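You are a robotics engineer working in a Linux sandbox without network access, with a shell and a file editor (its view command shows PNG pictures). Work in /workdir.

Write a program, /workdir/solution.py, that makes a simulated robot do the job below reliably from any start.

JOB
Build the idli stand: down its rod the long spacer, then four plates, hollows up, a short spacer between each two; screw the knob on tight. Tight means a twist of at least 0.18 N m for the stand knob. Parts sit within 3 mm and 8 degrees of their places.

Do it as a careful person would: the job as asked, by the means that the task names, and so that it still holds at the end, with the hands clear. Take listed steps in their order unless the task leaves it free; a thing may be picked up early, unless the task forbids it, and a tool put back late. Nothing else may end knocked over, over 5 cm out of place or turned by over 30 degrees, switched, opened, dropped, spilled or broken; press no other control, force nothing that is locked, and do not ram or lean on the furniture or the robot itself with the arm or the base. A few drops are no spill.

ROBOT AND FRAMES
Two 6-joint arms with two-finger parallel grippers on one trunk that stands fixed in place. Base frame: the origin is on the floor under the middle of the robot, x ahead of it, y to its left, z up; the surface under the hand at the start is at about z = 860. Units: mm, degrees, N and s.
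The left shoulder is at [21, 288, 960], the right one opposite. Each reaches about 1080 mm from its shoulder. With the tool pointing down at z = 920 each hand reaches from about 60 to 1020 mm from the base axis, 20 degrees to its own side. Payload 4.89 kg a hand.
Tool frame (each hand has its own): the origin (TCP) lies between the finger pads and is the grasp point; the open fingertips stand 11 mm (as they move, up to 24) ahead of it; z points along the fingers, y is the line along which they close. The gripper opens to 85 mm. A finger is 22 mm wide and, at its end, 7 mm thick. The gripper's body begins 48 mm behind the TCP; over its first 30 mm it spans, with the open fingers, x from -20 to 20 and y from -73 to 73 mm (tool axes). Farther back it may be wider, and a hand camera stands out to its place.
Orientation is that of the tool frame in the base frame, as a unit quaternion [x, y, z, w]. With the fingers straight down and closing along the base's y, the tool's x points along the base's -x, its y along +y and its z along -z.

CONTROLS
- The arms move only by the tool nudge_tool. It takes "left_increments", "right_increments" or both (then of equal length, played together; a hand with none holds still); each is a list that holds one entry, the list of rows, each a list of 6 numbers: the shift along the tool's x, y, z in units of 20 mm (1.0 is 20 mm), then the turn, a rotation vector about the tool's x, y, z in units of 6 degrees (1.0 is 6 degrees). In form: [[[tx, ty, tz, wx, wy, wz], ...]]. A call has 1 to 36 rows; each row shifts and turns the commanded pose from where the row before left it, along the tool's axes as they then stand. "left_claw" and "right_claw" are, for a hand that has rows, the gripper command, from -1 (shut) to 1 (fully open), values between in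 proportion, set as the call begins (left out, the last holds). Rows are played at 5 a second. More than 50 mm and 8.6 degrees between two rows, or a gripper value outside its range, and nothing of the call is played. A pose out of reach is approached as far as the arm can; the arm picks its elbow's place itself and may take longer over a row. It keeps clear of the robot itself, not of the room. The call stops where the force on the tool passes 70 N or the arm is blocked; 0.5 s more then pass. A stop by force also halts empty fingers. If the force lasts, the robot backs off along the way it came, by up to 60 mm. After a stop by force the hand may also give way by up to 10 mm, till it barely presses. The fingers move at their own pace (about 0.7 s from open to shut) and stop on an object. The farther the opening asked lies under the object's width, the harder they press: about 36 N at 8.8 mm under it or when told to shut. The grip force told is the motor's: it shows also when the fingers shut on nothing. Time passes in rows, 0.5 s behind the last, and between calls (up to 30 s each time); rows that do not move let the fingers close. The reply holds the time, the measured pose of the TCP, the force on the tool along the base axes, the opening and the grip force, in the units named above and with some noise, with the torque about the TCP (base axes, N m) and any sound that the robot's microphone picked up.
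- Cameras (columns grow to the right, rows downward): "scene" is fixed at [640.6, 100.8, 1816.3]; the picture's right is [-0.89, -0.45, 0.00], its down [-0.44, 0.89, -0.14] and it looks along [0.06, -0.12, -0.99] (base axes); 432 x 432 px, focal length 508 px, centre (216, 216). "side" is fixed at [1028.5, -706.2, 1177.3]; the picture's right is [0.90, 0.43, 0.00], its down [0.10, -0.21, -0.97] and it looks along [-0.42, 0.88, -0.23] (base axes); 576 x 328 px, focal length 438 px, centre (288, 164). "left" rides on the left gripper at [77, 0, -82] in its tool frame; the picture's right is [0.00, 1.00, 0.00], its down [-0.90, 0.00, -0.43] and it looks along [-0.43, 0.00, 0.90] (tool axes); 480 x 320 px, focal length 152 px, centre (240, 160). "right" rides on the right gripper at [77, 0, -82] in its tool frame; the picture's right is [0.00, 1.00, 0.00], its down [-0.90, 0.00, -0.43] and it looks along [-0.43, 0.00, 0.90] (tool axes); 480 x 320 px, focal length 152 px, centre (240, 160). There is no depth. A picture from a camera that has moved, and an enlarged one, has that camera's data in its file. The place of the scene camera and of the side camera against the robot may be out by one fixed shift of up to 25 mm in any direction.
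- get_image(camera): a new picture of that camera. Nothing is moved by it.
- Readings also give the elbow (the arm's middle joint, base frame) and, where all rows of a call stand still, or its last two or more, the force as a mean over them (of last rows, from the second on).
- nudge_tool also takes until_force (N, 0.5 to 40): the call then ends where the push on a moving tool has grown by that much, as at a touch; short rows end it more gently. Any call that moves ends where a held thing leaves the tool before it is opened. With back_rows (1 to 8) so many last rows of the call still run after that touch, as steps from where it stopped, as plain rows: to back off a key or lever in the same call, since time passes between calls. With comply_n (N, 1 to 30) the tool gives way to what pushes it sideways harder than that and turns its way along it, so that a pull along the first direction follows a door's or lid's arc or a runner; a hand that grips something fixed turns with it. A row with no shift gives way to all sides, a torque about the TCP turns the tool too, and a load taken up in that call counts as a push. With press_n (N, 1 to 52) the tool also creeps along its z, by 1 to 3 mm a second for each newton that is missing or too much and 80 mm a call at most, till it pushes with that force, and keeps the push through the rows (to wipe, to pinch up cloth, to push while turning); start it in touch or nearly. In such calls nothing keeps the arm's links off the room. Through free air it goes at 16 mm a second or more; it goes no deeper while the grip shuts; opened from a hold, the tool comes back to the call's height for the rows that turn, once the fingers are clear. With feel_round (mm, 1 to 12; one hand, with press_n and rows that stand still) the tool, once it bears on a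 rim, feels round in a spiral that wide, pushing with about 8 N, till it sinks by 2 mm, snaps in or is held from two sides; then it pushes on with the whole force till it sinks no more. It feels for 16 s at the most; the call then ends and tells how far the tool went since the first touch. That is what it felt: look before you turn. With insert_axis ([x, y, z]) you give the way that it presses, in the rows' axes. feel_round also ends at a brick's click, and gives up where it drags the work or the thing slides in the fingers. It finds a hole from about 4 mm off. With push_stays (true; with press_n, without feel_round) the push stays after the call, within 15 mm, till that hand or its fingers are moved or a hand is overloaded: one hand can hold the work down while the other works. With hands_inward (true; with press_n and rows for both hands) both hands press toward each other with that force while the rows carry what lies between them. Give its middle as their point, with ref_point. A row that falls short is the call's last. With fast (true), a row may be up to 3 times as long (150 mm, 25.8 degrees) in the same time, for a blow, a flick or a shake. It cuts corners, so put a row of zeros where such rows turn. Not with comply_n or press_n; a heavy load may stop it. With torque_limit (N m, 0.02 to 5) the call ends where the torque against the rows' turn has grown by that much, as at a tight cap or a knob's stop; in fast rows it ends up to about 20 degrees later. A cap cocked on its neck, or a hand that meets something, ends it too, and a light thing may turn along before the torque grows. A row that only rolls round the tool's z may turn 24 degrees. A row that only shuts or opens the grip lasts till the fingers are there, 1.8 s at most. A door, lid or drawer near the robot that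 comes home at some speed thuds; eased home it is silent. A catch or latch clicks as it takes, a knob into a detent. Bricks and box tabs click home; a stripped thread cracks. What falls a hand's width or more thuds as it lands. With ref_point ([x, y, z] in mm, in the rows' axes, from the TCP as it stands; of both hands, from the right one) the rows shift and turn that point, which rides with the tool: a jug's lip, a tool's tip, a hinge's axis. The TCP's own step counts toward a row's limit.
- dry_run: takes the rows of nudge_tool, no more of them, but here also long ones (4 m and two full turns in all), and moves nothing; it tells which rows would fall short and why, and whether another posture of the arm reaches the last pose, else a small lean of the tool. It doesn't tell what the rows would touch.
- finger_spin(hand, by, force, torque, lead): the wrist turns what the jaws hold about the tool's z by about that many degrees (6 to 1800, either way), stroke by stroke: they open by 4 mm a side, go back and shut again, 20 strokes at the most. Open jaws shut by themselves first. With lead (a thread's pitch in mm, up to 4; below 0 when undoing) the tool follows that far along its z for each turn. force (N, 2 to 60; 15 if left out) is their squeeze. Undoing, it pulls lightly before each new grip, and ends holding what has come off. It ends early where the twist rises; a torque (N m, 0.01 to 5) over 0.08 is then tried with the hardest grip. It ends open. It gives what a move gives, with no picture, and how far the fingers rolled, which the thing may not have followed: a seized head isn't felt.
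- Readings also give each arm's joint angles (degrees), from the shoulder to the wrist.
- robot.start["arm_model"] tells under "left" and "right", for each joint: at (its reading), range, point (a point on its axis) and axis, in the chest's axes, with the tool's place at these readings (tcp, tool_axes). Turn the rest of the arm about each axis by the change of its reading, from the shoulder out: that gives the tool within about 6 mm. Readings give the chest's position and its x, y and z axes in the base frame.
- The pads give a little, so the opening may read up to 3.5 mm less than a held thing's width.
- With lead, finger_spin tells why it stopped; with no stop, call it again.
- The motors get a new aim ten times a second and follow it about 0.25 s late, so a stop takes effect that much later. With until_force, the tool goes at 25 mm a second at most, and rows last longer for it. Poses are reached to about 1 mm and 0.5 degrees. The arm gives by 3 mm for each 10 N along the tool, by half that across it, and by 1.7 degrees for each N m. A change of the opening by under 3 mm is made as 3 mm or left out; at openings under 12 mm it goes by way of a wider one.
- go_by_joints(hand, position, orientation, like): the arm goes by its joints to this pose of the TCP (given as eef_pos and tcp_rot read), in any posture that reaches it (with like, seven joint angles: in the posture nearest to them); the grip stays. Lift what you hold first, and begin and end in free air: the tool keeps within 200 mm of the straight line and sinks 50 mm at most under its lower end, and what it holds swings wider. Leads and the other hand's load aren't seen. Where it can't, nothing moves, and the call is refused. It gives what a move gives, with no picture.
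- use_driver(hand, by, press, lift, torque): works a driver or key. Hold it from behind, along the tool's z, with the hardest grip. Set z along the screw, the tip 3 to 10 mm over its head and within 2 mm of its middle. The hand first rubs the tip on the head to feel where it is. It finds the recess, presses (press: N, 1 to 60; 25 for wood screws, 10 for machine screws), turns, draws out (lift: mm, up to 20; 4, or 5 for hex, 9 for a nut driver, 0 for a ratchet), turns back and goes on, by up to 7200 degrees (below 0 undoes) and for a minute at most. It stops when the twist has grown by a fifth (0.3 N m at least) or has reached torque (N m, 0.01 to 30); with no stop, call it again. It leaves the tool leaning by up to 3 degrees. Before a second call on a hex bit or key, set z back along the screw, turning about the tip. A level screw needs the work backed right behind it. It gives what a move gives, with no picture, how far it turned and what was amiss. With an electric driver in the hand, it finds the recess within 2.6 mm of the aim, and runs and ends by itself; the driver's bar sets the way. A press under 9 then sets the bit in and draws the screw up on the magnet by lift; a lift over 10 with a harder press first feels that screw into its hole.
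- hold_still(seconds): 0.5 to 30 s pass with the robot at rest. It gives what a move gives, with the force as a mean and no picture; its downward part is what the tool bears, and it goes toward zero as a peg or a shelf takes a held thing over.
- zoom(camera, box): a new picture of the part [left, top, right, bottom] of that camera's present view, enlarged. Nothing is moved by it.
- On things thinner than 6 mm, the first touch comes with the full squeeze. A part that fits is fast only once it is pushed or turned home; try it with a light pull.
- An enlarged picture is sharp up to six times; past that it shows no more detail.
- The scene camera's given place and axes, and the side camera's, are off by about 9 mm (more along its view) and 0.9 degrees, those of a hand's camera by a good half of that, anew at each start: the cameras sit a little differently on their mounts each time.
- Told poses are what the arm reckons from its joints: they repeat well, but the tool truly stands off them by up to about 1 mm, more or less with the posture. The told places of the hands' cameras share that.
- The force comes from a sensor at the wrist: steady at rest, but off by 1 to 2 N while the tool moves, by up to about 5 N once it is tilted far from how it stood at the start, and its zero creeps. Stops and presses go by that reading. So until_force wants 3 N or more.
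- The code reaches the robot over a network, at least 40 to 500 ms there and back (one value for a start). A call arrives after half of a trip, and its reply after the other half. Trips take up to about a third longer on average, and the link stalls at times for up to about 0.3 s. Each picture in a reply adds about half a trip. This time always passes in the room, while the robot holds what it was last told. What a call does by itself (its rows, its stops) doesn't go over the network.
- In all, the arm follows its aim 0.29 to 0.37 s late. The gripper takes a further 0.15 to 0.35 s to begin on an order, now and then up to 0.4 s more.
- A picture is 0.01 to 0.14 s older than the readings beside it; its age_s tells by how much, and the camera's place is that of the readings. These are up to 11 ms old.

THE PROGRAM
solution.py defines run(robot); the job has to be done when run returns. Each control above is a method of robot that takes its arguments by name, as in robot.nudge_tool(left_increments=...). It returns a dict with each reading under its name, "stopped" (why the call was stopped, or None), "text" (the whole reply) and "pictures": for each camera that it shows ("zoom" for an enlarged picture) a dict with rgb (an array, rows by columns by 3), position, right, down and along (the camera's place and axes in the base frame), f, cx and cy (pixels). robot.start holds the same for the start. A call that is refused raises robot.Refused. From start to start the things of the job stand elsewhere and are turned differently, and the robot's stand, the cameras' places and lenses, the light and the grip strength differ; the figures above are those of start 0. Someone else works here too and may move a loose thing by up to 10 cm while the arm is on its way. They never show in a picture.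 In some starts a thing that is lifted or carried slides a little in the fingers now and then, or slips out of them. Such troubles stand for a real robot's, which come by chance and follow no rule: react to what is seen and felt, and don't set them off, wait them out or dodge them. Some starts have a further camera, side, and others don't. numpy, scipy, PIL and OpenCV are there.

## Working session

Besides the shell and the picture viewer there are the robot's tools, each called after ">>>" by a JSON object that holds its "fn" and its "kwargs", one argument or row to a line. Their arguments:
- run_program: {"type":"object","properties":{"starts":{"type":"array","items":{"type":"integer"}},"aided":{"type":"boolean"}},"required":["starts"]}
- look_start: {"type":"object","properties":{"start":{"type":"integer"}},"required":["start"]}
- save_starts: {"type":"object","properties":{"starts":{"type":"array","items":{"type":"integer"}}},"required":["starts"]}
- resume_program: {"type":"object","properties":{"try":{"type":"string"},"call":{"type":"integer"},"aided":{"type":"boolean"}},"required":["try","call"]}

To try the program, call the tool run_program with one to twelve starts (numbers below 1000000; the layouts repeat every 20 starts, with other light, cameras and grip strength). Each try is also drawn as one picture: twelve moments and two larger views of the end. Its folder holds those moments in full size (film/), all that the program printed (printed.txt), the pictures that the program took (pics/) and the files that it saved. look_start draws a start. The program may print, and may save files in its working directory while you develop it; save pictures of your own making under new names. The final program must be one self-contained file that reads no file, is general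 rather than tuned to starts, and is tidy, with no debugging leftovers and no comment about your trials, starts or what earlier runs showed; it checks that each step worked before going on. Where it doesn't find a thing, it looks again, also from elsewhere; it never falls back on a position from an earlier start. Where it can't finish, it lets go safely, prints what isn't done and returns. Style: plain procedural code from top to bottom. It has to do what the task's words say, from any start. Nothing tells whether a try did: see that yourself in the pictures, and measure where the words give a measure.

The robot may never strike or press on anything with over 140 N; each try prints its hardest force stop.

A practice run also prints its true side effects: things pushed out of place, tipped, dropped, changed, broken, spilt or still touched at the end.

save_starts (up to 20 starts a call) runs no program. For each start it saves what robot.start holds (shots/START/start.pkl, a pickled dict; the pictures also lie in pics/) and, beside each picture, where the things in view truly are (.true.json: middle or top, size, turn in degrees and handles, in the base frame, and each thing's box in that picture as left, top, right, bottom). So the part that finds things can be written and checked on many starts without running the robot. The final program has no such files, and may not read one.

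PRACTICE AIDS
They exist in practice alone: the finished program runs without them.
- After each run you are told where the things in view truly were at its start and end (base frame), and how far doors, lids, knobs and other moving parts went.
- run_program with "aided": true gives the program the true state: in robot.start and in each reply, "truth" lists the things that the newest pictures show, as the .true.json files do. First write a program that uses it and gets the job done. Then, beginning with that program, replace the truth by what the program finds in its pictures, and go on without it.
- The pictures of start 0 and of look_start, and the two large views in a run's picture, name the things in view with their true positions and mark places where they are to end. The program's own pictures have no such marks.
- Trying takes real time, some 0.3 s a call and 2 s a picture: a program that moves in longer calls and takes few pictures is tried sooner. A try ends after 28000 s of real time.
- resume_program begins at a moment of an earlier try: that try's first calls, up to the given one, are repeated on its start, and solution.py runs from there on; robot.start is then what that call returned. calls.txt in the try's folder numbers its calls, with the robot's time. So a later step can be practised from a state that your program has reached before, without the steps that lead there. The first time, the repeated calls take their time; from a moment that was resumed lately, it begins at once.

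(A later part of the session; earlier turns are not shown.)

```bash
cd /workdir && cat src/c_fit.py src/e_plan.py dev.py lg.sh
```

```text
# ---------------------------------------------------------------- round parts in pictures
# A part is given by its profile: (radius, height) corners, with the height counted from the part's middle.
# Each corner but the first and the last is a circular edge; upright walls show as outlines.

def spacer_profile(half):
    upper = [(7.9, half), (4.6, half), (3.4, half - 1.2), (3.4, 0)]
    return [(radius, -height) for radius, height in upper[::-1]] + upper


PROFILES = {
    "long spacer": spacer_profile(13),
    "short spacer": spacer_profile(7),
    "knob": ((0, -4), (3.1, -12.8), (4.4, -14), (8.9, -14), (8.9, -4), (14.1, -1), (14.1, 11), (0, 14)),
    "plate": ((66, -12), (69.3, 3), (65, -0.5), (8.9, -0.5), (8.9, 12), (4.3, 12), (3.4, 11), (3.4, -12)),
    "hub": ((8.9, 3), (8.9, 12), (4.3, 12), (3.4, 11), (3.4, 3)),
    "rod": ((2.9, -9), (2.9, -0.8), (2.1, 0), (0, 0)),
}


@lru_cache(maxsize=None)
def edges_seen(kind, slant):
    """Points on the edges that show from so many degrees off a part's axis, and the step along the edge at each."""
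    profile = np.array(PROFILES[kind], float)
    points, steps = [], []
    for radius, height in profile[1:-1]:
        count = int(np.clip(3 * radius, 16, 48))
        turn = np.arange(count) * 2 * np.pi / count
        points.append(np.c_[radius * np.cos(turn), radius * np.sin(turn), np.full(count, height)])
        steps.append(np.c_[-np.sin(turn), np.cos(turn), np.zeros(count)] * 2 * np.pi * radius / count)
    for (radius, low), (next_radius, high) in zip(profile, profile[1:]):
        if radius == next_radius and high > low + 3:
            wall = np.array([[0, side * radius, height] for side in (-1, 1) for height in np.arange(low + 1, high, 2)])
            points.append(wall)
            steps.append(np.tile(2 * UP, (len(wall), 1)))
    points, steps = np.vstack(points), np.vstack(steps)
    solid = cv2.fillPoly(np.zeros((400, 800), np.uint8), [np.int32(10 * (profile + [2, 20]))], 1)
    rays = points[:, None] + np.outer([0.7, 1.5, 3, 5, 8, 12, 18], direction(0, slant))
    section = np.stack([np.hypot(rays[..., 0], rays[..., 1]), rays[..., 2]], -1)
    hidden = sample(cv2.erode(solid, np.ones((5, 5))), 10 * (section + [2, 20])).any(1)
    return points[~hidden], steps[~hidden]


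def edge_field(picture, spread):
    """Sharp edges of a picture, whatever their contrast, as doubled directions, spread over so many pixels."""
    fields = picture.setdefault("fields", {})
    if not fields:
        colours = blur(log_colours(picture), 0.8)
        across, down = cv2.Sobel(colours, -1, 1, 0) / 8, cv2.Sobel(colours, -1, 0, 1) / 8
        doubled = np.dstack([(across ** 2 - down ** 2).mean(2), (2 * across * down).mean(2)])
        fields[0] = doubled / (blur(np.linalg.norm(doubled, axis=2), 2.5) + 2e-4)[..., None]
    spread = round(spread * 2) / 2
    if spread not in fields:
        fields[spread] = blur(fields[0], spread) * np.hypot(1, spread)
    return fields[spread]


def match(pictures, kind, middles, axis, spread):
    """How well a part's edges are borne out, to within spread mm, at each of some places, and their length."""
    total, length = np.zeros(len(middles)), 0.0
    centre = middles.mean(0)
    for picture in pictures:
        eye = (picture["position"] - centre) / np.linalg.norm(picture["position"] - centre)
        sideways = np.cross(axis, eye + 1e-6)
        sideways /= np.linalg.norm(sideways)
        axes = np.array([np.cross(sideways, axis), sideways, axis])
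        points, steps = (part @ axes for part in edges_seen(kind, 3 * round(np.degrees(np.arccos(axis @ eye)) / 3)))
        camera = np.array([picture[key] for key in ("right", "down", "along")])
        scale = picture["f"] / np.maximum((centre - picture["position"]) @ camera[2], 50)
        run = (project(picture, centre + points + steps / 2) - project(picture, centre + points - steps / 2)) / scale
        run = run[:, 0] + 1j * run[:, 1]
        normals = -run ** 2 / (np.abs(run) + 1e-9)
        weights = np.float32([normals.real, normals.imag]).T.ravel()
        field = edge_field(picture, spread * scale)
        origins, points = np.float32((middles - picture["position"]) @ camera.T), np.float32(points @ camera.T)
        for first in range(0, len(middles), 4000):
            x, y, z = (origins[first:first + 4000, i, None] + points[:, i] for i in range(3))
            z = picture["f"] / np.maximum(z, 1)
            found = cv2.remap(field, x * z + (picture["cx"] - 0.5), y * z + (picture["cy"] - 0.5), cv2.INTER_LINEAR)
            total[first:first + 4000] += found.reshape(len(x), -1) @ weights
        length += np.abs(run).sum()
    return total / length, length / len(pictures)


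def lattice(reach, step):
    """Shifts on a lattice that reaches so far along x, y and z."""
    lines = [np.arange(-(span // step), span // step + 1) * step for span in reach]
    return np.stack(np.meshgrid(*lines, indexing="ij"), -1).reshape(-1, 3)


def refine(pictures, kind, middle, axis, free=(1, 1, 1), may_tilt=False):
    """Settles a part on the edges near a first guess; free tells along which of x, y and z it may shift."""
    for step in (1.2, 0.6, 0.3, 0.15):
        for _ in range(4):
            axes = [axis]
            if may_tilt:
                nudges = np.linalg.svd(axis[None])[2][1:] * step / (60 if kind == "plate" else 12)
                axes += [(axis + nudge) / np.linalg.norm(axis + nudge) for nudge in (*nudges, *-nudges)]
            middles = middle + lattice(free, 1) * step
            fits, lengths = zip(*(match(pictures, kind, middles, tried, 0.8 * step) for tried in axes))
            turn, shift = np.unravel_index(np.argmax(fits), (len(axes), len(middles)))
            middle, axis = middles[shift], axes[turn]
            if turn == 0 and shift == len(middles) // 2:
                break
    return SimpleNamespace(kind=kind, middle=middle, axis=axis, fit=fits[turn][shift], length=lengths[turn])


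def fit_near(pictures, kind, middle, reach, axis=UP, may_tilt=False):
    """The best place for a part of known attitude within some reach of a first guess."""
    middles = middle + lattice(reach, 1.0)
    best = middles[match(pictures, kind, middles, axis, 0.6)[0].argmax()]
    return refine(pictures, kind, best, axis, np.sign(reach), may_tilt)


def attitudes(kind):
    """Directions, about 15 degrees apart, in which a part's axis may point."""
    tilts = range(0, 181 if kind == "knob" else 91, 15)
    return [direction(heading, tilt) for tilt in tilts
            for heading in np.linspace(0, 360, max(1, round(24 * np.sin(np.radians(tilt)))), endpoint=False)]


def depth_under(kind, axis):
    """How far a part reaches down from its middle."""
    radii, heights = np.transpose(PROFILES[kind])
    return np.max(radii * np.hypot(*axis[:2]) - heights * axis[2])


def fit_loose(pictures, kind, spots):
    """The best place and attitude for a small part that rests on one of some spots."""
    guesses = []
    for axis in attitudes(kind):
        middles = spots + depth_under(kind, axis) * UP
        fits, length = match(pictures, kind, middles, axis, 1.2)
        guesses.append((fits.max() * np.sqrt(length), middles[fits.argmax()], axis))
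    guesses.sort(key=lambda guess: -guess[0])
    parts = [refine(pictures, kind, middle, axis, may_tilt=True) for _, middle, axis in guesses[:5]]
    return max(parts, key=lambda part: part.fit * np.sqrt(part.length))


# ---------------------------------------------------------------- planning grips
# A grip names the arm, its pose and its way in, the part's width between the fingers and the gap with which they
# go round it. Grips are scored; after one has failed, job.doubt blurs the scores, so that others get their turn.

CORNER = np.array([-11.0, 0.0, 24.3])  # the fingers' lowest corner in the tool frame, at a positive tilt
KNOB_HOLD = np.array([0.0, 0.0, 20.7])  # the knob's middle in the tool frame while it is screwed on
KNOB_GAP = 42.0  # opening with which the fingers pass round the knob on the rod
HOLLOW = 34.0  # radius of the sphere that a plate's hollow is cut from


@lru_cache(maxsize=None)
def hand_balls(opening):
    """Balls (x, y, z, radius) in the tool frame that enclose the hand; those of radius 2 are the fingertips."""
    half = opening / 2
    balls = [(0, 0, z, 40) for z in (-115, -145, -175, -205)] + [(0, 0, -242, 52), (84, 0, -96, 22), (58, 0, -115, 12)]
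    for x, y in product((-1, 1), repeat=2):
        balls += [(9 * x, y * (half + 5), 22.3, 2), (3 * x, y * (half + 5), 22.3, 2), (9 * x, y * (half + 2), 22.3, 2),
                  (6 * x, y * (half + 3.5), 13, 4.5), (6 * x, y * (half + 5), 1, 7), (10 * x, y * (half + 10), -18, 10),
                  (8 * x, y * (half + 22), -35, 12), (-45, 8 * y, -100 + 9 * x, 14), (0, y * (39 + 17 * x), -66, 20)]
    return np.array(balls, float)


def surroundings(job, near, without=None, stand=True, sure=False):
    """What stands around a place, as columns (x, y, radius, bottom, top), and the hollow that a part lies in."""
    base = job.rod[2] - ROD
    columns, hollow = [], None
    dishes = [(part.middle, 0, part is without) for part in job.parts if part.kind == "plate"]
    if stand:
        for radius, top in ((3, job.rod[2]), (9, seat_of(job, "knob")[2] - 14), (48, base + FOOT - 3)):
            columns.append((*job.rod[:2], radius, 0, top))
        dishes += [(top_deck(job), base + 36, False)] * (stacked(job) > 0)
    for middle, bottom, in_hand in dishes:
        rim = [middle + 66 * direction(heading) for heading in range(0, 360, 6)]
        columns += [(x, y, 4, bottom + 4, z + 3) for x, y, z in rim]
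        columns += [(*middle[:2], 66, bottom, middle[2] - 0.5)] * (not in_hand)
        if without is not None and not in_hand and apart(without.middle, middle) < 55:
            underside = without.middle[2] - depth_under(without.kind, without.axis)
            if -16 < underside - middle[2] < -4:
                hollow = np.r_[without.middle[:2], middle[2] - 12 + HOLLOW]
    for part in job.parts:
        if part is not without:
            radius = 9 if part.kind == "plate" else reach_of(part)
            columns.append((*part.middle[:2], radius, 0, part.middle[2] + depth_under(part.kind, -part.axis)))
    # The pictures overrate the clutter's height, so unless one can be sure, its upper part is only avoided if possible.
    capped = job.clutter if sure else np.minimum(job.clutter, [np.inf] * 4 + [job.counter + 50])
    firm, doubtful = np.vstack([np.reshape(columns, (-1, 5)), capped]), job.clutter[job.clutter[:, 4] > capped[:, 4]]
    return SimpleNamespace(firm=firm[apart(firm[:, :3], near) < 450], doubtful=doubtful, hollow=hollow)


def gaps_to(columns, balls, overhangs):
    """The gap between each ball and each column; unless overhangs count, the columns reach down to the counter."""
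    sideways = np.hypot(balls[:, :1] - columns[:, 0], balls[:, 1:2] - columns[:, 1]) - columns[:, 2]
    upward = np.maximum(balls[:, 2:3] - columns[:, 4], (columns[:, 3] - balls[:, 2:3]) * overhangs)
    return np.hypot(np.maximum(sideways, 0), np.maximum(upward, 0)) - balls[:, 3:]


def way_in(job, pose):
    """From a low pose to where the hand hovers before it: straight up, or backward out from under the stack."""
    if stacked(job) and apart(pose[:3], job.rod) < 125 and pose[2] < job.rod[2] - ROD + 40:
        return -55 * tool_axes(*pose[3:])[:, 2]
    return 35 * UP


def room(job, arm, pose, gap, around):
    """A score for the room that the hand has at a pose and on its way in; None where it can't take the pose."""
    way = way_in(job, pose)
    wrist = arm_balls(arm, pose)
    if wrist is None or not reaches(arm, overhead(job, shifted(pose, way))):
        return None
    tips, rest = 8.0, 20.0
    for share in (0, 1) if way[0] == 0 else (0, 0.25, 0.5, 0.75, 1):
        balls = hand_balls(gap + 12 * (share == 1))
        middles = np.vstack([pose[:3] + balls[:, :3] @ tool_axes(*pose[3:]).T, wrist[:, :3]]) + share * way
        balls = np.c_[middles, np.r_[balls[:, 3], wrist[:, 3]]]
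        if np.any(middles[:, 2] - floor_at(job, middles, balls[:, 3]) < balls[:, 3] * 1.2 - 1):
            return None
        gaps = gaps_to(around.firm, balls, share < 1)
        if around.hollow is not None:
            inside = HOLLOW - np.linalg.norm(middles - around.hollow, axis=1) - balls[:, 3]
            gaps = np.where(around.firm[:, 2] == 66, np.maximum(gaps, inside[:, None]), gaps)
        gaps = gaps.min(1, initial=20.0)
        tips, rest = min(tips, gaps[balls[:, 3] < 5].min()), min(rest, gaps[balls[:, 3] > 5].min())
        if tips < 0 or rest < 1:
            return None
    clear = gaps_to(around.doubtful, balls - np.r_[way, 0], False).min(initial=50.0)
    return tips + 0.6 * rest + 0.2 * clear - 25 * (clear < 0)


def ranked(job, arm, poses, width, around):
    """The grips at those of some poses that leave the hand room, the roomiest and easiest first."""
    grips = []
    for pose in poses:
        for margin in (13, 6):
            score = room(job, arm, pose, round(width) + margin, around)
            if score is not None:
                score += margin - abs(pose[3] - 65 * arm.side) / 25 + job.doubt * job.chance.normal()
                grips.append(SimpleNamespace(arm=arm, pose=pose, way=way_in(job, pose), width=width,
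                                             gap=width + margin, score=score))
                break
    return sorted(grips, key=lambda grip: -grip.score)


def passable(job, arm, start, end):
    return all(reaches(arm, pose) for pose in between(overhead(job, start), overhead(job, end)))


def sighting_poses(job, kind, pose):
    """Two poses short of the rod from which its tip shows past the part in the hand."""
    back = -direction(pose[3]) * (130 if kind == "plate" else 70)
    return [shifted(overhead(job, pose), back + aside * direction(pose[3] + 90)) for aside in (35, -35)]


def plan_threading(job, part):
    """A grip for an upright spacer or plate, with the pose in which to seat it, or None."""
    size, seat = SIZES[part.kind], seat_of(job, part.kind)
    ends = (part.middle, surroundings(job, part.middle, part)), (seat, surroundings(job, seat, part, stand=False))
    plans = []
    for arm in job.arms:
        picks, puts = (ranked(job, arm, [pose_with(CORNER, middle + size.grip * UP, heading, size.tilt)
                                         for heading in arm.side * np.arange(0, 400, 10)], size.width, around)
                       for middle, around in ends)
        plans += product(picks, puts[:10])
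    for pick, put in sorted(plans, key=lambda plan: -plan[0].score - plan[1].score):
        if passable(job, pick.arm, pick.pose, np.mean(sighting_poses(job, part.kind, put.pose), 0)):
            return pick, put
    return None


def stroke_range(arm, place):
    """The highest and the lowest heading at which the upright tool can stand at a place, or None."""
    headings = [heading for heading in arm.side * np.arange(-90, 450, 5)
                if reaches(arm, np.r_[place, heading, 0])]
    return (max(headings) - 5, min(headings) + 5) if len(headings) > 20 else None


def screwing_arms(job):
    return [arm for arm in job.arms if stroke_range(arm, job.rod + 95 * UP)]


def plan_screwing(job, part):
    """A grip from above for the upright knob, or None."""
    around, grips = surroundings(job, part.middle, part), []
    for arm in screwing_arms(job):
        poses = [pose_with(KNOB_HOLD, part.middle, heading, 0) for heading in arm.side * np.arange(0, 400, 10)]
        grips += ranked(job, arm, poses, SIZES["knob"].width, around)[:1]
    grip = max(grips, key=lambda grip: grip.score - np.linalg.norm(job.rod - grip.arm.base) / 50, default=None)
    return grip and (grip, None)


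def free_spots(job, part):
    """Level places for setting a part down, the best first: roomy, near, and well back from the counter's edge."""
    spots = level_grid(job, 40.0, 0.0).reshape(-1, 3)
    spots = spots[(np.abs(off_board(job, spots)) > reach_of(part) + 15) & (spots[:, 0] > job.front + 150)
                  & (np.abs(apart(spots, job.rod) - 280) < 130)]
    spots[:, 2] = floor_at(job, spots)
    arms = screwing_arms(job) if part.kind == "knob" else job.arms
    scored = []
    for spot in spots:
        columns = surroundings(job, spot, part).firm
        gap = (apart(columns[:, :3], spot) - columns[:, 2]).min(initial=160)
        if gap > reach_of(part) + 25 and min(apart(spot, arm.base) for arm in arms) < 720:
            score = gap - apart(spot, part.middle) / 10 + min(spot[0] - job.front, 300) / 5
            scored.append((score + 10 * job.doubt * job.chance.normal(), spot))
    return [spot for _, spot in sorted(scored, key=lambda entry: -entry[0])[:12]]


@lru_cache(maxsize=None)
def holding_point(kind, *bounds):
    """Where in the tool frame to hold a part's middle, or None. Each bound is a tilt of the tool, and how far
    the fingers may then reach down from that middle."""
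    if kind == "knob":
        return np.array([0.0, 0.0, 18.0])
    if kind == "plate":
        return CORNER - tool_axes(0, bounds[0][0]).T @ UP
    points = np.array([0, 0, 14.0]) + lattice((16, 0, 16), 0.5)
    for tilt, depth in bounds:
        up = tool_axes(0, tilt).T @ UP
        points = points[points @ up - min(up @ CORNER, up @ (CORNER * [-1, 1, 1])) <= depth]
    return points[np.linalg.norm(points - [0, 0, 14], axis=1).argmin()] if len(points) else None


def handlings(part, heading, tilt):
    """Ways to hold a part with the tool turned so, and to tip it by tilting the tool:
    their merit, the held point, the tool's tilt afterwards, and the part's depth under its middle then."""
    endwise = abs(part.axis @ direction(heading + 90))
    depth = depth_under(part.kind, part.axis)
    first = (tilt, round(depth - 1.5, 1))
    for higher in (0,) if part.kind == "plate" else (0, 3.5) if endwise < 0.9 else (0, 3.5, 7):
        hold = holding_point(part.kind, first) - higher * tool_axes(0, tilt).T @ UP
        yield -2 * higher - 60 * endwise * np.sqrt(1 - min(endwise, 1) ** 2), hold, tilt, depth
    if endwise > 0.12 or part.kind == "plate":
        return
    # Raising the tool's tilt takes as much off the part's lean toward the heading.
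    toward = np.degrees(np.arctan2(part.axis @ direction(heading), part.axis[2]))
    goals = {0: 100}
    if part.kind != "knob":
        goals |= {180: 100, -180: 100}
    elif abs(toward) > 100:
        goals |= {90: 50, -90: 50}
    for goal, merit in goals.items():
        after, depth = np.clip(tilt + toward - goal, -45, 60), depth_under(part.kind, direction(0, goal))
        hold = holding_point(part.kind, first, (round(after), round(depth + 2.5, 1)))
        if abs(tilt + toward - goal - after) < 6 and hold is not None:
            yield merit, hold, after, depth


def plan_shift(job, part):
    """A grip, a pose and a free spot for setting a part down, upright if one grip allows that; or None."""
    around = surroundings(job, part.middle, part)
    bearing = np.degrees(np.arctan2(part.axis[1], part.axis[0]))
    options = []
    for arm, heading in product(job.arms, bearing + 15 * np.arange(-38, 39)):
        slant = np.degrees(np.arccos(np.clip(part.axis @ direction(heading + 90), -1, 1)))
        width = SIZES[part.kind].width
        if part.kind != "plate":
            width = depth_under(part.kind, direction(0, slant)) + depth_under(part.kind, -direction(0, slant))
        for tilt in (45,) if part.kind == "plate" else range(-45, 61, 15):
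            if reaches(arm, np.r_[part.middle, heading, tilt]):
                for merit, hold, after, depth in handlings(part, heading, tilt):
                    for grip in ranked(job, arm, [pose_with(hold, part.middle, heading, tilt)], width, around):
                        grip.score += merit - (abs(tilt - 10) + abs(after - 10)) / 20
                        options.append((grip, hold, after, depth))
    spots = [(spot, surroundings(job, spot, part, sure=True)) for spot in free_spots(job, part)]
    for grip, hold, after, depth in sorted(options, key=lambda option: -option[0].score)[:40]:
        axis = tool_axes(*grip.pose[3:]).T @ part.axis
        for spot, there in spots:
            poses = [pose_with(hold, spot + (depth + 4) * UP, heading, after)
                     for heading in grip.arm.side * np.arange(30, 170, 15)]
            # A part that will still be lying is easiest to take again with its top toward the robot.
            for put in sorted(ranked(job, grip.arm, poses, grip.width, there),
                              key=lambda put: 15 * tool_axes(*put.pose[3:])[0] @ axis - put.score):
                if passable(job, grip.arm, grip.pose, put.pose):
                    return grip, put, spot
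    return None


# ======================= development logging (not part of the final program)
import time as _time, pickle as _pickle
np.set_printoptions(precision=1,suppress=True,linewidth=220)
_G=SimpleNamespace(truth=[],clock=0,depth=0,calls=0,log=None,job=None)
_NAME={'knob':'stand knob','long spacer':'long spacer','short spacer':'short spacer','plate':'idli plate','hub':'idli plate','rod':'idli stand foot'}
def _say(*a):
    print('%4d %5.0f'%(_G.calls,_G.clock),'  '*_G.depth+' '.join(str(x) for x in a),file=_G.log,flush=True)
def _fmt(x):
    if isinstance(x,SimpleNamespace):
        if hasattr(x,'side'): return x.name
        if hasattr(x,'fit'):
            s='%s@%s lean%.1f fit%.2f'%(x.kind,x.middle,lean_of(x),x.fit)
            T=[t for t in _G.truth if t['name']==_NAME[x.kind]]
            if T:
                off=np.array([0,0,77.2 if x.kind=='rod' else 0])
                t=min(T,key=lambda t:np.linalg.norm(t['centre']+off-x.middle)); s+=' (err%s T%s)'%(x.middle-t['centre']-off,t['tilt'])
            return s
        if hasattr(x,'gap'): return '<%s %s way%s w%.0f g%.0f sc%.0f>'%(x.arm.name,x.pose,x.way,x.width,x.gap,x.score)
        return ''
    if isinstance(x,(tuple,list)): return '('+','.join(_fmt(v) for v in x)+')' if len(x)<8 else '[..]'
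    if isinstance(x,dict): return 'pic'
    if isinstance(x,np.ndarray) and x.size>12: return '[..]'
    if isinstance(x,(float,np.floating)): return '%.2f'%x
    return str(x)[:60] if isinstance(x,str) else str(x)
def _wrap(name,enter=False,extra=None):
    f=globals()[name]
    def g(*a,**k):
        if enter: _say('>',name,*[_fmt(v) for v in a]); _G.depth+=1
        t=_time.process_time()
        try: r=f(*a,**k)
        finally:
            if enter: _G.depth-=1
        dt=_time.process_time()-t
        _say('<' if enter else '-',name,*([] if enter else [_fmt(v) for v in a[1:2]]),'=',_fmt(r),extra(*a) if extra else '','%.0fs'%dt if dt>2 else '')
        return r
    globals()[name]=g
def _state(arm,*a): return 'at%s F%s Tz%.2f op%s G%s'%(measured(arm)[0],reading(arm,'force'),reading(arm,'wrist_torque')[2],reading(arm,'opening'),reading(arm,'finger_force'))
for _n in ('take_stock','pick_up','reach_round','set_down','shift_part','thread','screw_on','track_down','inspect','inspect_dish','is_seated','in_hand'): _wrap(_n,True)
for _n in ('fit_near','next_part','fit_loose','plan_threading','plan_screwing','plan_shift','enlist'): _wrap(_n)
for _n in ('feel','twist','regrip','lower_on_rod','tighten'): _wrap(_n,extra=_state)
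_wrap('calibrate',extra=lambda job,arm,p:'%s %.2f'%(np.round(arm.lens,2).tolist(),arm.counter))
_wrap('trace_board',extra=lambda job,p:(job.board.middle,job.board.half) if hasattr(job,'board') else '')
_wrap('trace_front',extra=lambda job,p:job.front)
_wrap('map_clutter',extra=lambda job,p:len(job.clutter))
class _Robot:
    def __init__(s,r): s.r=r; s.start=r.start; s.Refused=r.Refused
    def __getattr__(s,n):
        def f(**k):
            r=getattr(s.r,n)(**k); _G.calls+=1; _G.clock=r.get('clock',_G.clock)
            if r.get('pictures'): _G.truth=r.get('truth',[])
            st=r.get('stopped')
            if st and 'as much as was asked' not in st and 'torque grew' not in st: _say('!! STOP',st[:150])
            for l in r['text'].split('\n'):
                if 'so far' not in l and not l.startswith(('clock','left_','right_','chest','stopped','right joints','left joints')) and n=='nudge_tool' and l.strip(): _say('| ',l[:200])
            return r
        return f
_run=run
def run(robot):
    _G.log=open('log.txt','w'); _run(_Robot(robot)); print('cpu %.0f'%_time.process_time())
# summary of troubles in logs: sh lg.sh 023
for d in runs/$1_*; do echo "== $d $(grep -h 'tighten' $d/log.txt | sed 's/.*= \([0-9.]*\).*\(G.*\)/\1 \2/') steps $(grep -c 'twist 4 ' $d/log.txt)"; grep -E "STOP|\|  |< reach_round = False|> shift_part|> take_stock|< in_hand = None|< is_seated = False|< thread = False|> inspect_dish" $d/log.txt | grep -v "so far" | sed 's/; the commanded.*//; s/  */ /g' | cut -c1-110 | tail -n +2; done
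```

```bash
cd /workdir && ls runs | tail -12; grep -E "enlist|fit_loose|> inspect|< inspect|reach_round|take_stock|next_part" runs/027_*201*/log.txt | cut -c1-170 | sed -n 1,140p
```

```text
025_start140
026_start132
027_start200
027_start201
027_start202
027_start203
027_start204
027_start205
027_start206
027_start207
027_start208
027_start209
   6    13 > take_stock 
  45    83   > inspect  [750.8 224.4 883.1] plate
  51    95     - enlist plate@[750.  225.1 880.1] lean0.0 fit1.87 = True  
  51    95   < inspect = True  
  51    95   > inspect  [898.8  50.4 883.1] plate
  59   116     - enlist plate@[899.8  49.9 880.1] lean0.0 fit1.79 = True  
  59   116   < inspect = True  
  59   116   > inspect  [898.8 224.4 883.1] plate
  67   135     - enlist plate@[900.4 225.4 880.1] lean0.0 fit1.79 = True  
  67   135   < inspect = True  
  67   135   > inspect  [ 896.8 -125.6  883.1] plate
  76   161     - enlist plate@[ 899.5 -124.6  880.1] lean0.0 fit1.72 = True  
  76   161   < inspect = True  
  76   161   > inspect  [ 754.8 -161.6  894.1]
  82   173     - fit_loose long spacer = long spacer@[ 755.9 -162.9  882.1] lean91.4 fit0.59  
  82   173     - fit_loose short spacer = short spacer@[ 749.7 -155.4  879. ] lean89.3 fit0.51  
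  82   173     - fit_loose knob = knob@[ 754.3 -161.6  881.9] lean1.1 fit1.28  
  82   173     - enlist knob@[ 754.3 -161.6  882.1] lean0.0 fit1.28 = True  
  82   173   < inspect = True  
  82   173   > inspect  [698.8 -31.6 894.1]
  88   188     - fit_loose long spacer = long spacer@[697.4 -31.8 869.3] lean1.3 fit1.20  
  88   188     - fit_loose short spacer = short spacer@[697.4 -31.6 875.4] lean0.8 fit1.47  
  88   188     - fit_loose knob = knob@[695.8 -31.6 867. ] lean170.6 fit0.55  
  88   188     - enlist short spacer@[697.4 -31.6 875.1] lean0.0 fit1.47 = True  
  88   188   < inspect = True  4s
  88   188   > inspect  [710.8 -91.6 894.1]
  96   210     - fit_loose long spacer = long spacer@[711.7 -92.1 873.7] lean1.4 fit0.80  
  96   210     - fit_loose short spacer = short spacer@[711.6 -92.1 875.2] lean1.3 fit1.40  
  96   210     - fit_loose knob = knob@[707.  -88.8 873.3] lean155.4 fit0.36  
  96   210     - enlist short spacer@[711.6 -92.1 875.1] lean0.0 fit1.40 = True  
  96   210   < inspect = True  
  96   210   > inspect  [ 714.8 -159.6  894.1]
 102   225     - fit_loose long spacer = long spacer@[ 714.1 -159.6  885.9] lean0.7 fit0.60  
 102   225     - fit_loose short spacer = short spacer@[ 714.3 -159.8  875.5] lean2.0 fit1.41  
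 102   225     - fit_loose knob = knob@[ 708.7 -160.7  873.3] lean155.7 fit0.37  
 102   225     - enlist short spacer@[ 714.3 -159.8  875.1] lean0.0 fit1.41 = True  
 102   225   < inspect = True  
 102   225   > inspect  [774.8 -39.6 894.1]
 110   245     - fit_loose long spacer = long spacer@[774.6 -39.6 880.9] lean1.3 fit1.32  
 110   245     - fit_loose short spacer = short spacer@[774.8 -39.9 870.9] lean3.5 fit0.67  
 110   245     - fit_loose knob = knob@[771.7 -39.3 879.9] lean166.4 fit0.48  
 110   245     - enlist long spacer@[774.6 -39.6 881.1] lean0.0 fit1.32 = True  
 110   245   < inspect = True  
 110   245 < take_stock = None  20s
 110   245 - next_part long spacer = long spacer@[774.6 -39.6 881.1] lean0.0 fit1.32  20s
 110   245   > reach_round  long spacer@[774.6 -39.6 881.1] lean0.0 fit1.32 <right [765.8 -47.  905.1  40.   50. ] way[ 0.  0. 35.] w16 g29 sc41>
 117   266   < reach_round = True  
 138   314 - next_part plate = plate@[899.8  49.9 880.1] lean0.0 fit1.79  
 138   314   > reach_round  plate@[899.8  49.9 880.1] lean0.0 fit1.79 <right [892.6  43.9 906.   40.   45. ] way[ 0.  0. 35.] w18 g31 sc42>
 146   341   < reach_round = True  
 168   392 - next_part short spacer = short spacer@[697.4 -31.6 875.1] lean0.0 fit1.47  
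 168   392   > reach_round  short spacer@[697.4 -31.6 875.1] lean0.0 fit1.47 <right [690.2 -37.7 894.5  40.   45. ] way[-29.8 -25.   38.9] w16 g29 sc42>
 176   420   < reach_round = True  
 198   469 - next_part plate = plate@[750.  225.1 880.1] lean0.0 fit1.87  
 198   469   > reach_round  plate@[750.  225.1 880.1] lean0.0 fit1.87 <right [745.3 216.9 906.   60.   45. ] way[ 0.  0. 35.] w18 g31 sc43>
 206   497   < reach_round = True  
 230   555 - next_part short spacer = short spacer@[711.6 -92.1 875.1] lean0.0 fit1.40  
 230   555   > reach_round  short spacer@[711.6 -92.1 875.1] lean0.0 fit1.40 <right [704.4 -98.1 894.5  40.   45. ] way[ 0.  0. 35.] w16 g29 sc42>
 235   575   < reach_round = False  
 238   582   > inspect  [711.6 -92.1 875.1] short spacer
 246   601     - fit_loose long spacer = long spacer@[702.2 -79.9 876.6] lean87.9 fit0.09  
 246   601     - fit_loose short spacer = short spacer@[704.2 -92.8 875.1] lean95.8 fit0.13  
 246   601     - fit_loose knob = knob@[707.4 -95.  882.2] lean59.7 fit0.12  
 246   601     - enlist knob@[707.4 -95.  882.2] lean59.7 fit0.12 = False  
 246   601   < inspect = False  
 246   601   > take_stock 
 285   672     > inspect  [ 714.3 -159.8  875.1] short spacer
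 292   692       - fit_loose long spacer = long spacer@[ 714.5 -159.   872.1] lean2.3 fit0.78  
 292   692       - fit_loose short spacer = short spacer@[ 714.6 -159.8  875.2] lean1.4 fit1.10  
 292   692       - fit_loose knob = knob@[ 718.3 -162.4  875.4] lean154.9 fit0.35  
 292   692       - enlist short spacer@[ 714.6 -159.8  875.1] lean0.0 fit1.10 = True  
 292   692     < inspect = True  
 292   692     > inspect  [ 754.3 -161.6  882.1] knob
 298   704       - fit_loose long spacer = long spacer@[ 752.3 -165.2  877.5] lean91.4 fit0.49  
 298   704       - fit_loose short spacer = short spacer@[ 749.2 -157.2  875.2] lean90.0 fit0.48  
 298   704       - fit_loose knob = knob@[ 754.8 -161.7  881.9] lean3.1 fit1.36  
 298   704       - enlist knob@[ 754.8 -161.7  882.1] lean0.0 fit1.36 = True  
 298   704     < inspect = True  
 298   704     > inspect  [ 899.5 -124.6  880.1] plate
 306   726       - enlist plate@[ 899.8 -124.8  880.1] lean0.0 fit1.56 = True  
 306   726     < inspect = True  
 306   726     > inspect  [900.4 225.4 880.1] plate
 315   754       - enlist plate@[900.4 224.8 880.1] lean0.0 fit1.57 = True  
 315   754     < inspect = True  
 315   754     > inspect  [686.8 384.4 894.1]
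 321   766       - fit_loose long spacer = long spacer@[689.  388.5 867.8] lean87.8 fit0.40  
 321   766       - fit_loose short spacer = short spacer@[684.7 372.8 867.7] lean62.0 fit0.50  
 321   766       - fit_loose knob = knob@[694.5 380.7 876.6] lean31.5 fit0.53  
 321   766       - enlist knob@[694.5 380.7 876.6] lean31.5 fit0.53 = False  
 321   766     < inspect = False  
 321   766     > inspect  [546.8 780.4 894.1]
 327   780       - fit_loose long spacer = long spacer@[535.9 794.5 861.8] lean95.0 fit0.34  
 327   780       - fit_loose short spacer = short spacer@[549.7 773.9 867.7] lean56.4 fit0.39  
 327   780       - fit_loose knob = knob@[543.4 792.2 875.1] lean62.5 fit0.27  
 327   780       - enlist short spacer@[549.7 773.9 867.7] lean56.4 fit0.39 = False  
 327   780     < inspect = False  
 327   780     > inspect  [720.8 388.4 894.1]
 333   794       - fit_loose long spacer = long spacer@[723.2 383.2 869.6] lean32.5 fit0.33  
 333   794       - fit_loose short spacer = short spacer@[721.8 401.1 865.1] lean88.6 fit0.50  
 333   794       - fit_loose knob = knob@[730.4 379.2 877.5] lean125.6 fit0.31  
 333   794       - enlist short spacer@[721.8 401.1 865.1] lean88.6 fit0.50 = False  
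 333   794     < inspect = False  
 333   794     > inspect  [ 642.8 -535.6  894.1]
 340   810       - fit_loose long spacer = long spacer@[ 647.6 -541.8  873.4] lean58.4 fit0.43  
 340   810       - fit_loose short spacer = short spacer@[ 653.4 -539.4  871.6] lean57.6 fit0.48  
 340   810       - fit_loose knob = knob@[ 645.8 -542.2  872.7] lean59.4 fit0.40  
 340   810       - enlist short spacer@[ 653.4 -539.4  871.6] lean57.6 fit0.48 = False  
 340   810     < inspect = False  
 340   810     > inspect  [ 636.8 -567.6  894.1]
 346   820       - fit_loose long spacer = long spacer@[ 647.1 -580.5  867.2] lean80.7 fit0.34  
 346   820       - fit_loose short spacer = short spacer@[ 644.8 -567.   871.2] lean83.6 fit0.33  
 346   820       - fit_loose knob = knob@[ 624.1 -565.8  876.7] lean42.7 fit0.27  
 346   820       - enlist long spacer@[ 647.1 -580.5  867.2] lean80.7 fit0.34 = False  
 346   820     < inspect = False  
 346   820     > inspect  [668.8 566.4 894.1]
 355   842       - fit_loose long spacer = long spacer@[662.5 578.8 871.4] lean15.0 fit0.34  
 355   842       - fit_loose short spacer = short spacer@[660.8 565.7 869.2] lean90.0 fit0.53  
 355   842       - fit_loose knob = knob@[680.8 547.3 872.2] lean90.7 fit0.35  
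 355   842       - enlist short spacer@[660.8 565.7 869.2] lean90.0 fit0.53 = False  
 355   842     < inspect = False  
 355   842     > inspect_dish  [750.4  49.8 940.1]
 363   865       - fit_loose long spacer = long spacer@[716.1  82.1 947.4] lean58.6 fit0.63  9s
 363   865       - fit_loose short spacer = short spacer@[772.2  38.2 948.1] lean88.6 fit0.81  8s
 363   865       - fit_loose knob = knob@[712.9  19.3 945.7] lean109.9 fit0.50  20s
 363   865       - enlist short spacer@[772.2  38.2 948.1] lean88.6 fit0.81 = True  
 363   865     < inspect_dish = None  36s
 363   865   < take_stock = None  51s
 363   865 - next_part short spacer = short spacer@[772.2  38.2 948.1] lean88.6 fit0.81  
 363   865     > reach_round  short spacer@[772.2  38.2 948.1] lean88.6 fit0.81 <left [772.2  38.2 966.1 -59.3   0. ] way[ 0.  0. 35.] w14 g27 sc24>
 367   904     < reach_round = False  
 370   910     > inspect  [772.2  38.2 948.1] short spacer
 370   910     < inspect = False  
 370   910     > take_stock 
 408   974       > inspect  [900.4 224.8 880.1] plate
 416   992         - enlist plate@[900.1 225.1 880.1] lean0.0 fit1.71 = True  
 416   992       < inspect = True  
 416   992       > inspect  [ 899.8 -124.8  880.1] plate
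 425  1019         - enlist plate@[ 899.7 -124.3  880.1] lean0.0 fit1.73 = True  
 425  1019       < inspect = True  
 425  1019       > inspect  [ 754.8 -161.7  882.1] knob
```

```bash
cd /workdir && grep -h -E "enlist .* = True" runs/02[3-7]_*/log.txt | sed 's/.*enlist //' | awk '{print}' | grep -v plate | sed -E 's/@\[.*\] lean/ lean/; s/\(err.*//' | awk '{k=$1; l=""; f=""; for(i=1;i<=NF;i++){ if($i ~ /^lean/) l=substr($i,5); if($i ~ /^fit/) f=substr($i,4)}; print k, (l<8?"up":(l>80&&l<100?"side":"odd")), f}' | sort | awk '{a[$1" "$2]=a[$1" "$2]" "$3} END{for(k in a) print k":"a[k]}'
```

```text
short odd: 0.80 0.81 0.81 0.81 0.82 1.06 1.10
long up: 1.11 1.15 1.23 1.25 1.29 1.32 1.32 1.32 1.33 1.34 1.35 1.35 1.37 1.37 1.37 1.38 1.40 1.41 1.42 1.43 1.44 1.45 1.45 1.46 1.47 1.49 1.51 1.51 1.51 1.51 1.54 1.56 1.57 1.58 1.59 1.60 1.63
long odd: 1.07 1.08
knob odd: 1.03 1.14 1.16 1.17 1.21 1.23 1.27 1.31 1.35 1.36 1.38 1.41 1.41 1.56
knob up: 0.97 0.98 1.04 1.04 1.05 1.08 1.12 1.14 1.14 1.15 1.15 1.15 1.16 1.16 1.16 1.16 1.16 1.17 1.17 1.17 1.17 1.19 1.19 1.19 1.19 1.19 1.19 1.19 1.20 1.20 1.21 1.21 1.21 1.22 1.22 1.23 1.23 1.24 1.24 1.24 1.25 1.25 1.25 1.27 1.28 1.28 1.28 1.28 1.29 1.29 1.30 1.30 1.30 1.31 1.31 1.32 1.32 1.33 1.34 1.35 1.35 1.36 1.36 1.36 1.36 1.36 1.36 1.37 1.37 1.37 1.38 1.39 1.39 1.39 1.40 1.40 1.40 1.41 1.42 1.42 1.42 1.43 1.43 1.43 1.44 1.51
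short up: 0.72 0.73 0.76 0.79 0.80 0.80 0.81 0.91 0.92 1.10 1.17 1.20 1.22 1.23 1.24 1.31 1.33 1.34 1.34 1.34 1.34 1.35 1.35 1.35 1.35 1.35 1.36 1.36 1.37 1.37 1.37 1.38 1.38 1.38 1.39 1.39 1.39 1.40 1.40 1.40 1.41 1.41 1.42 1.42 1.42 1.42 1.42 1.43 1.43 1.43 1.43 1.43 1.44 1.44 1.45 1.45 1.45 1.45 1.45 1.46 1.47 1.47 1.47 1.47 1.47 1.47 1.47 1.48 1.48 1.49 1.49 1.49 1.49 1.49 1.50 1.50 1.51 1.51 1.51 1.51 1.51 1.52 1.52 1.52 1.52 1.53 1.53 1.53 1.53 1.53 1.53 1.54 1.54 1.54 1.54 1.54 1.54 1.54 1.54 1.55 1.55 1.55 1.55 1.55 1.55 1.55 1.55 1.55 1.55 1.55 1.56 1.56 1.57 1.57 1.57 1.57 1.57 1.57 1.58 1.58 1.58 1.58 1.58 1.58 1.58 1.59 1.59 1.59 1.59 1.59 1.61 1.61 1.61 1.61 1.61 1.62 1.62 1.62 1.65 1.65 1.66 1.67 1.68 1.68 1.68 1.68 1.70 1.71 1.72 1.72 1.82 1.83
```

```bash
cd /workdir && cat t_wide.py; grep -n -B12 -A6 "in_hand = None" runs/027_*204*/log.txt | cut -c1-190; grep -h -E "enlist plate" runs/02[0-7]_*/log.txt | sed -E 's/.*fit([0-9.]+).*= (True|False).*/\2 \1/' | sort | uniq -c | awk '{printf "%s:%s(%s) ",$2,$3,$1}'
```

```text
from t_clut import *
for d in [f'runs/025_start{s}' for s in (112,117,121,123,124,138,140)]+['runs/024_start115','runs/024_start114']:
    job,pics,lens=runinfo(d); pics=pics[2:16]; job.rod,job.parts=known(d)
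    for span in (820,):
        t=time.process_time(); job.span=span
        mark_bare(job,pics); trace_board(job,pics); trace_front(job,pics)
        b=job.counter+BOARD; out=[]
        for name,H,i,o,true,tol in (('foot',[b+8],45,51,[job.rod],12),('plate',[b+15],66,72,[p.middle for p in job.parts if p.kind=='plate'],14),('small',[b+4,b+14,b+26],6,18,[p.middle for p in job.parts if p.kind!='plate'],14)):
            S=round_patches(job,pics,H,i,o); S=S[np.abs(S[:,1]-job.middle[1])<span-30]
            if name=='small': S=np.array([s for s in S if apart(s,job.rod)>48 and all(apart(s,p.middle)>69 for p in job.parts if p.kind=='plate')])
            out.append('%s %s/%d'%(name,sorted(int(np.argmax(apart(S,m)<tol)) if (apart(S,m)<tol).any() else -1 for m in true),len(S)))
        print(d[-3:],span,job.board.middle,job.board.half,'front %.0f'%job.front,*out,'%.0fs'%(time.process_time()-t))
270- 361   907 > pick_up  plate@[750.7   0.4 880. ] lean0.0 fit1.65 <right [749.1  -8.8 906.   80.   45. ] way[ 0.  0. 35.] w18 g31 sc42>
271- 361   907   > reach_round  plate@[750.7   0.4 880. ] lean0.0 fit1.65 <right [749.1  -8.8 906.   80.   45. ] way[ 0.  0. 35.] w18 g31 sc42>
272- 365   924     - feel [749.1  -8.8 941.   80.   45. ] = 0.18 at[749.3  -8.5 941.8] F[ 1.8 -0.8 -1.9] Tz0.20 op42.8 G0.0 
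273- 366   924     - fit_near hub = hub@[750.4   0.6 880. ] lean0.0 fit1.45  
274- 369   930     - feel [748.8  -8.7 906.   80.   45. ] = 0.26 at[749.4  -8.2 907. ] F[ 1.9 -0.6 -2. ] Tz0.22 op30.8 G0.0 
275- 369   930   < reach_round = True  
276- 371   935   - feel [748.9  -8.6 941.2  80.   45. ] = 0.15 at[749.1  -8.2 941.8] F[ 1.8 -0.7 -3.5] Tz0.17 op16.8 G43.7 
277- 372   938 < pick_up = True  
278- 372   938 > thread  plate <right [595.7  -8.  936.   60.   45. ] way[ 0.  0. 35.] w18 g31 sc43>
279- 376   945   - fit_near rod = rod@[ 600.6    0.2 1021. ] lean0.0 fit0.94  
280- 376   945   > in_hand right
281- 377   945     - fit_near hub = hub@[ 563.9 -132.8 1052.4] lean0.0 fit1.54  
282: 378   945   < in_hand = None  
283- 378   945 < thread = False  
284- 378   945 > set_down  right
285- 380   957   - feel [748.9  -8.6 941.2  80.   45. ] = 0.23 at[748.7  -9.  942.2] F[ 1.4 -0.2 -2.6] Tz0.15 op16.4 G43.8 
286- 381   960   - feel [748.9  -8.6 909.2  80.   45. ] = 0.25 at[749.1  -8.3 910.4] F[2.  0.1 0.8] Tz0.24 op16.4 G44.0 
287- 382   961   - feel [748.9  -8.6 898.2  80.   45. ] = 11.28 at[749.3  -8.4 909.6] F[ 2.3 -0.5 -0.4] Tz0.26 op16.4 G43.6 
288- 384   966   - feel [749.   -8.5 944.5  80.   45. ] = 0.10 at[749.4  -8.2 944.3] F[ 1.7 -0.4 -2.3] Tz0.17 op30.8 G0.1 
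--
430- 569  1390 > pick_up  plate@[750.7 175.3 880. ] lean0.0 fit1.54 <right [752.3 166.  906.  100.   45. ] way[ 0.  0. 35.] w18 g31 sc42>
431- 569  1390   > reach_round  plate@[750.7 175.3 880. ] lean0.0 fit1.54 <right [752.3 166.  906.  100.   45. ] way[ 0.  0. 35.] w18 g31 sc42>
432- 573  1409     - feel [752.3 166.  941.  100.   45. ] = 0.07 at[752.1 166.  941.2] F[ 1.2 -0.3 -1.8] Tz0.15 op42.8 G0.1 
433- 574  1409     - fit_near hub = hub@[750.4 175.5 880. ] lean0.0 fit1.50  
434- 577  1415     - feel [752.  166.2 906.  100.   45. ] = 0.16 at[751.3 166.4 906.2] F[ 1.7 -0.2 -1.6] Tz0.20 op30.8 G0.1 
435- 577  1415   < reach_round = True  
436- 579  1420   - feel [751.9 166.2 941.  100.   45. ] = 0.10 at[751.5 166.3 941.3] F[ 1.5  0.1 -2.8] Tz0.15 op16.8 G44.3 
437- 580  1423 < pick_up = True  
438- 580  1423 > thread  plate <right [ 595.9   -8.1 1026.    60.    45. ] way[ 0.  0. 35.] w18 g31 sc43>
439- 584  1431   - fit_near rod = rod@[ 599.8    0.2 1021. ] lean0.0 fit0.81  
440- 584  1431   > in_hand right
441- 585  1431     - fit_near hub = hub@[ 566.  -131.6 1051.1] lean0.0 fit1.47  
442: 586  1431   < in_hand = None  
443- 586  1431 < thread = False  
444- 586  1431 > set_down  right
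445- 588  1445   - feel [751.9 166.2 941.  100.   45. ] = 0.22 at[751.5 166.8 941.9] F[ 1.4  0.2 -2.4] Tz0.16 op16.4 G44.1 
446- 589  1447   - feel [751.9 166.2 909.  100.   45. ] = 0.19 at[751.6 166.3 909.9] F[ 0.9  0.6 -0.4] Tz0.11 op16.4 G43.7 
447- 590  1448   - feel [751.9 166.2 898.  100.   45. ] = 11.09 at[751.4 166.  909.1] F[ 0.9  0.  -0.7] Tz0.14 op16.4 G43.1 
448- 592  1454   - feel [751.7 166.2 944.1 100.   45. ] = 0.08 at[751.4 166.  944. ] F[ 1.2 -0.2 -2.8] Tz0.12 op30.8 G0.2 
False:0.06(1) False:0.12(1) False:0.13(1) False:0.18(3) False:0.19(1) False:0.20(1) False:0.21(1) False:0.22(1) False:0.23(2) False:0.24(4) False:0.25(2) False:0.26(4) False:0.27(5) False:0.28(3) False:0.29(1) False:0.30(2) False:0.31(3) False:0.32(1) False:0.37(1) False:0.39(1) False:0.56(1) False:0.59(2) True:1.35(1) True:1.36(1) True:1.39(1) True:1.40(1) True:1.43(1) True:1.44(2) True:1.47(1) True:1.48(2) True:1.49(1) True:1.51(2) True:1.52(1) True:1.53(2) True:1.54(4) True:1.55(2) True:1.56(1) True:1.57(5) True:1.58(1) True:1.59(4) True:1.61(2) True:1.62(5) True:1.63(8) True:1.64(7) True:1.65(5) True:1.66(2) True:1.67(4) True:1.68(8) True:1.69(7) True:1.70(2) True:1.71(8) True:1.72(11) True:1.73(9) True:1.74(4) True:1.75(9) True:1.76(5) True:1.77(7) True:1.78(7) True:1.79(7) True:1.80(6) True:1.81(4) True:1.82(5) True:1.83(6) True:1.84(9) True:1.85(5) True:1.86(2) True:1.87(4) True:1.88(5) True:1.89(4) True:1.90(1) True:1.93(1) True:1.94(1) True:1.96(1) 
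```

```bash
cd /workdir && cat t_clut.py; grep -E "enlist|> inspect|take_stock|reach_round = F" runs/027_*204*/log.txt | cut -c1-120 | sed -n 1,60p; ls runs/027_start204 runs/027_start204/pics | head -40
```

```text
from ld import *
def known(d):
    parts=[]
    for l in open(d+'/log.txt'):
        if 'map_clutter' in l: break
        m=re.search(r'enlist ([a-z ]+)@\[(.*?)\] lean.*= True',l)
        if m: parts.append(SimpleNamespace(kind=m.group(1),middle=np.array(m.group(2).split(),float),axis=UP))
        m=re.search(r'rod@\[(.*?)\]',l)
        if m: rod=np.array(m.group(1).split(),float)
    return rod,parts
def prep(d):
    job,pics,lens=runinfo(d); pics=pics[2:16]
    mark_bare(job,pics); trace_board(job,pics); trace_front(job,pics); job.rod,job.parts=known(d); map_clutter(job,pics)
    return job,pics
def show(job):
    im=np.zeros((540,420,3),np.uint8); o=job.middle-[560,540]
    P=lambda p:tuple(int(v) for v in (p[:2]-o)/2)
    for c in job.clutter:
        h=c[4]-job.counter; cv2.circle(im,P(c),3,tuple(int(v) for v in cv2.applyColorMap(np.uint8([[min(255,h*1.2)]]),cv2.COLORMAP_JET)[0,0]),-1)
    for p in job.parts: cv2.circle(im,P(p.middle),int(reach_of(p)/2),(255,255,255),1)
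    cv2.circle(im,P(job.rod),24,(0,255,255),1)
    cv2.polylines(im,[np.array([P(job.board.middle+(job.board.half*s)@job.board.axes) for s in ((1,1),(1,-1),(-1,-1),(-1,1))])],True,(255,128,0))
    return im
if __name__=='__main__':
    ims=[]
    for s in (41,43,51,40,44,58):
        job,pics=prep(f'runs/015_start{s}'); print(s,job.board.middle,job.board.half); ims.append(show(job))
    cv2.imwrite('v/m.png',np.vstack([np.hstack(ims[:3]),np.hstack(ims[3:])]))
   6    13 > take_stock 
  43    68   > inspect  [ 749. -175.  883.] plate
  50    85     - enlist plate@[ 750.7 -174.7  880. ] lean0.0 fit1.85 = True  
  50    85   > inspect  [ 597. -455.  883.] plate
  56    96     - enlist plate@[ 588.9 -442.3  877.6] lean1.6 fit0.26 = False  
  56    96   > inspect  [601. 175. 883.] plate
  63   107     - enlist plate@[600.3 175.6 880. ] lean0.0 fit1.67 = True  
  63   107   > inspect  [749.   1. 883.] plate
  71   128     - enlist plate@[750.7   0.4 880. ] lean0.0 fit1.65 = True  
  71   128   > inspect  [749. 175. 883.] plate
  77   140     - enlist plate@[750.7 175.3 880. ] lean0.0 fit1.54 = True  
  77   140   > inspect  [565. -89. 894.]
  84   154     - enlist short spacer@[565.6 -89.6 875. ] lean0.0 fit1.67 = True  
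  84   154   > inspect  [ 585. -209.  894.]
  90   163     - enlist short spacer@[ 583.8 -209.6  875. ] lean0.0 fit1.54 = True  
  90   163   > inspect  [ 565. -151.  894.]
  96   172     - enlist short spacer@[ 565.8 -149.8  875. ] lean0.0 fit1.59 = True  
  96   172   > inspect  [625. -89. 894.]
 102   181     - enlist long spacer@[625.6 -89.9 881. ] lean0.0 fit1.57 = True  
 102   181   > inspect  [533. 335. 894.]
 109   194     - enlist knob@[545.6 342.1 880.6] lean38.1 fit0.44 = False  
 109   194   > inspect  [ 513. -533.  894.]
 116   207     - enlist short spacer@[ 524.9 -523.5  870.2] lean95.6 fit0.69 = False  
 116   207   > inspect  [ 355. -579.  894.]
 122   218     - enlist short spacer@[ 342.2 -569.5  870.3] lean64.7 fit0.33 = False  
 122   218   > inspect  [571. 339. 894.]
 129   230     - enlist short spacer@[577.4 330.3 873.2] lean57.0 fit0.62 = False  
 129   230   > inspect  [ 771. -621.  894.]
 138   253     - enlist knob@[ 760.8 -630.1  872.3] lean58.0 fit0.39 = False  
 138   253   > inspect  [ 879. -355.  894.]
 146   274     - enlist long spacer@[ 865.3 -354.2  874.7] lean60.3 fit0.43 = False  
 146   274   > inspect_dish  [600.5   0.8 880. ]
 153   287     - enlist short spacer@[629.4  28.  881. ] lean98.5 fit0.76 = False  
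 153   287   > inspect_dish  [ 750.7 -174.7  880. ]
 160   333     - enlist short spacer@[ 730.8 -182.8  872.5] lean92.2 fit0.86 = False  
 160   333   > inspect_dish  [600.3 175.6 880. ]
 167   378     - enlist long spacer@[612.6 163.4 887.3] lean88.6 fit0.71 = False  
 167   378   > inspect_dish  [750.7   0.4 880. ]
 175   429     - enlist short spacer@[729.9   5.  874.7] lean92.9 fit0.73 = False  
 175   429   > inspect_dish  [750.7 175.3 880. ]
 181   470     - enlist short spacer@[736.2 203.7 874.3] lean87.1 fit0.76 = False  
 181   470   > inspect  [ 666.5    0.8 1021. ]
 187   508     - enlist short spacer@[689.   -2.  878.2] lean92.9 fit0.62 = False  
 187   508   > inspect  [ 647.1   47.4 1021. ]
 193   517     - enlist short spacer@[648.4  26.5 870.7] lean95.0 fit0.73 = False  
 193   517   > inspect  [ 600.5   66.8 1021. ]
 199   527     - enlist long spacer@[597.2  91.3 883.1] lean62.5 fit0.59 = False  
 199   527   > inspect  [ 553.8   47.4 1021. ]
 205   537     - enlist short spacer@[562.8  38.5 869.6] lean97.1 fit0.59 = False  
 205   537   > inspect  [ 534.5    0.8 1021. ]
 211   556     - enlist short spacer@[550.8 -22.6 883.8] lean88.5 fit0.62 = False  
 211   556   > inspect  [ 553.8  -45.9 1021. ]
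 218   579     - enlist short spacer@[566.6 -42.5 880.9] lean86.0 fit0.56 = False  
 218   579   > inspect  [ 600.5  -65.2 1021. ]
 224   599     - enlist long spacer@[623.8 -83.9 882.5] lean34.1 fit0.66 = False  
 224   599   > inspect  [ 647.1  -45.9 1021. ]
 230   610     - enlist short spacer@[648.7 -24.5 868.4] lean94.3 fit0.69 = False  
 260   651   > inspect  [ 835. -745.  894.]
 268   673     - enlist short spacer@[ 847.8 -732.5  863. ] lean89.3 fit0.48 = False  
 268   673   > inspect  [517. 523. 894.]
runs/027_start204:
calls.txt
film
film.png
log.txt
pics
printed.txt
solution.py

runs/027_start204/pics:
000_left.json
000_left.png
000_right.json
000_right.png
000_scene.json
000_scene.png
000_side.json
000_side.png
004_left.json
004_left.png
008_right.json
008_right.png
011_left.json
011_left.png
014_left.json
014_left.png
016_left.json
016_left.png
018_left.json
018_left.png
021_left.json
021_left.png
023_left.json
023_left.png
026_left.json
026_left.png
030_right.json
030_right.png
032_right.json
032_right.png
```

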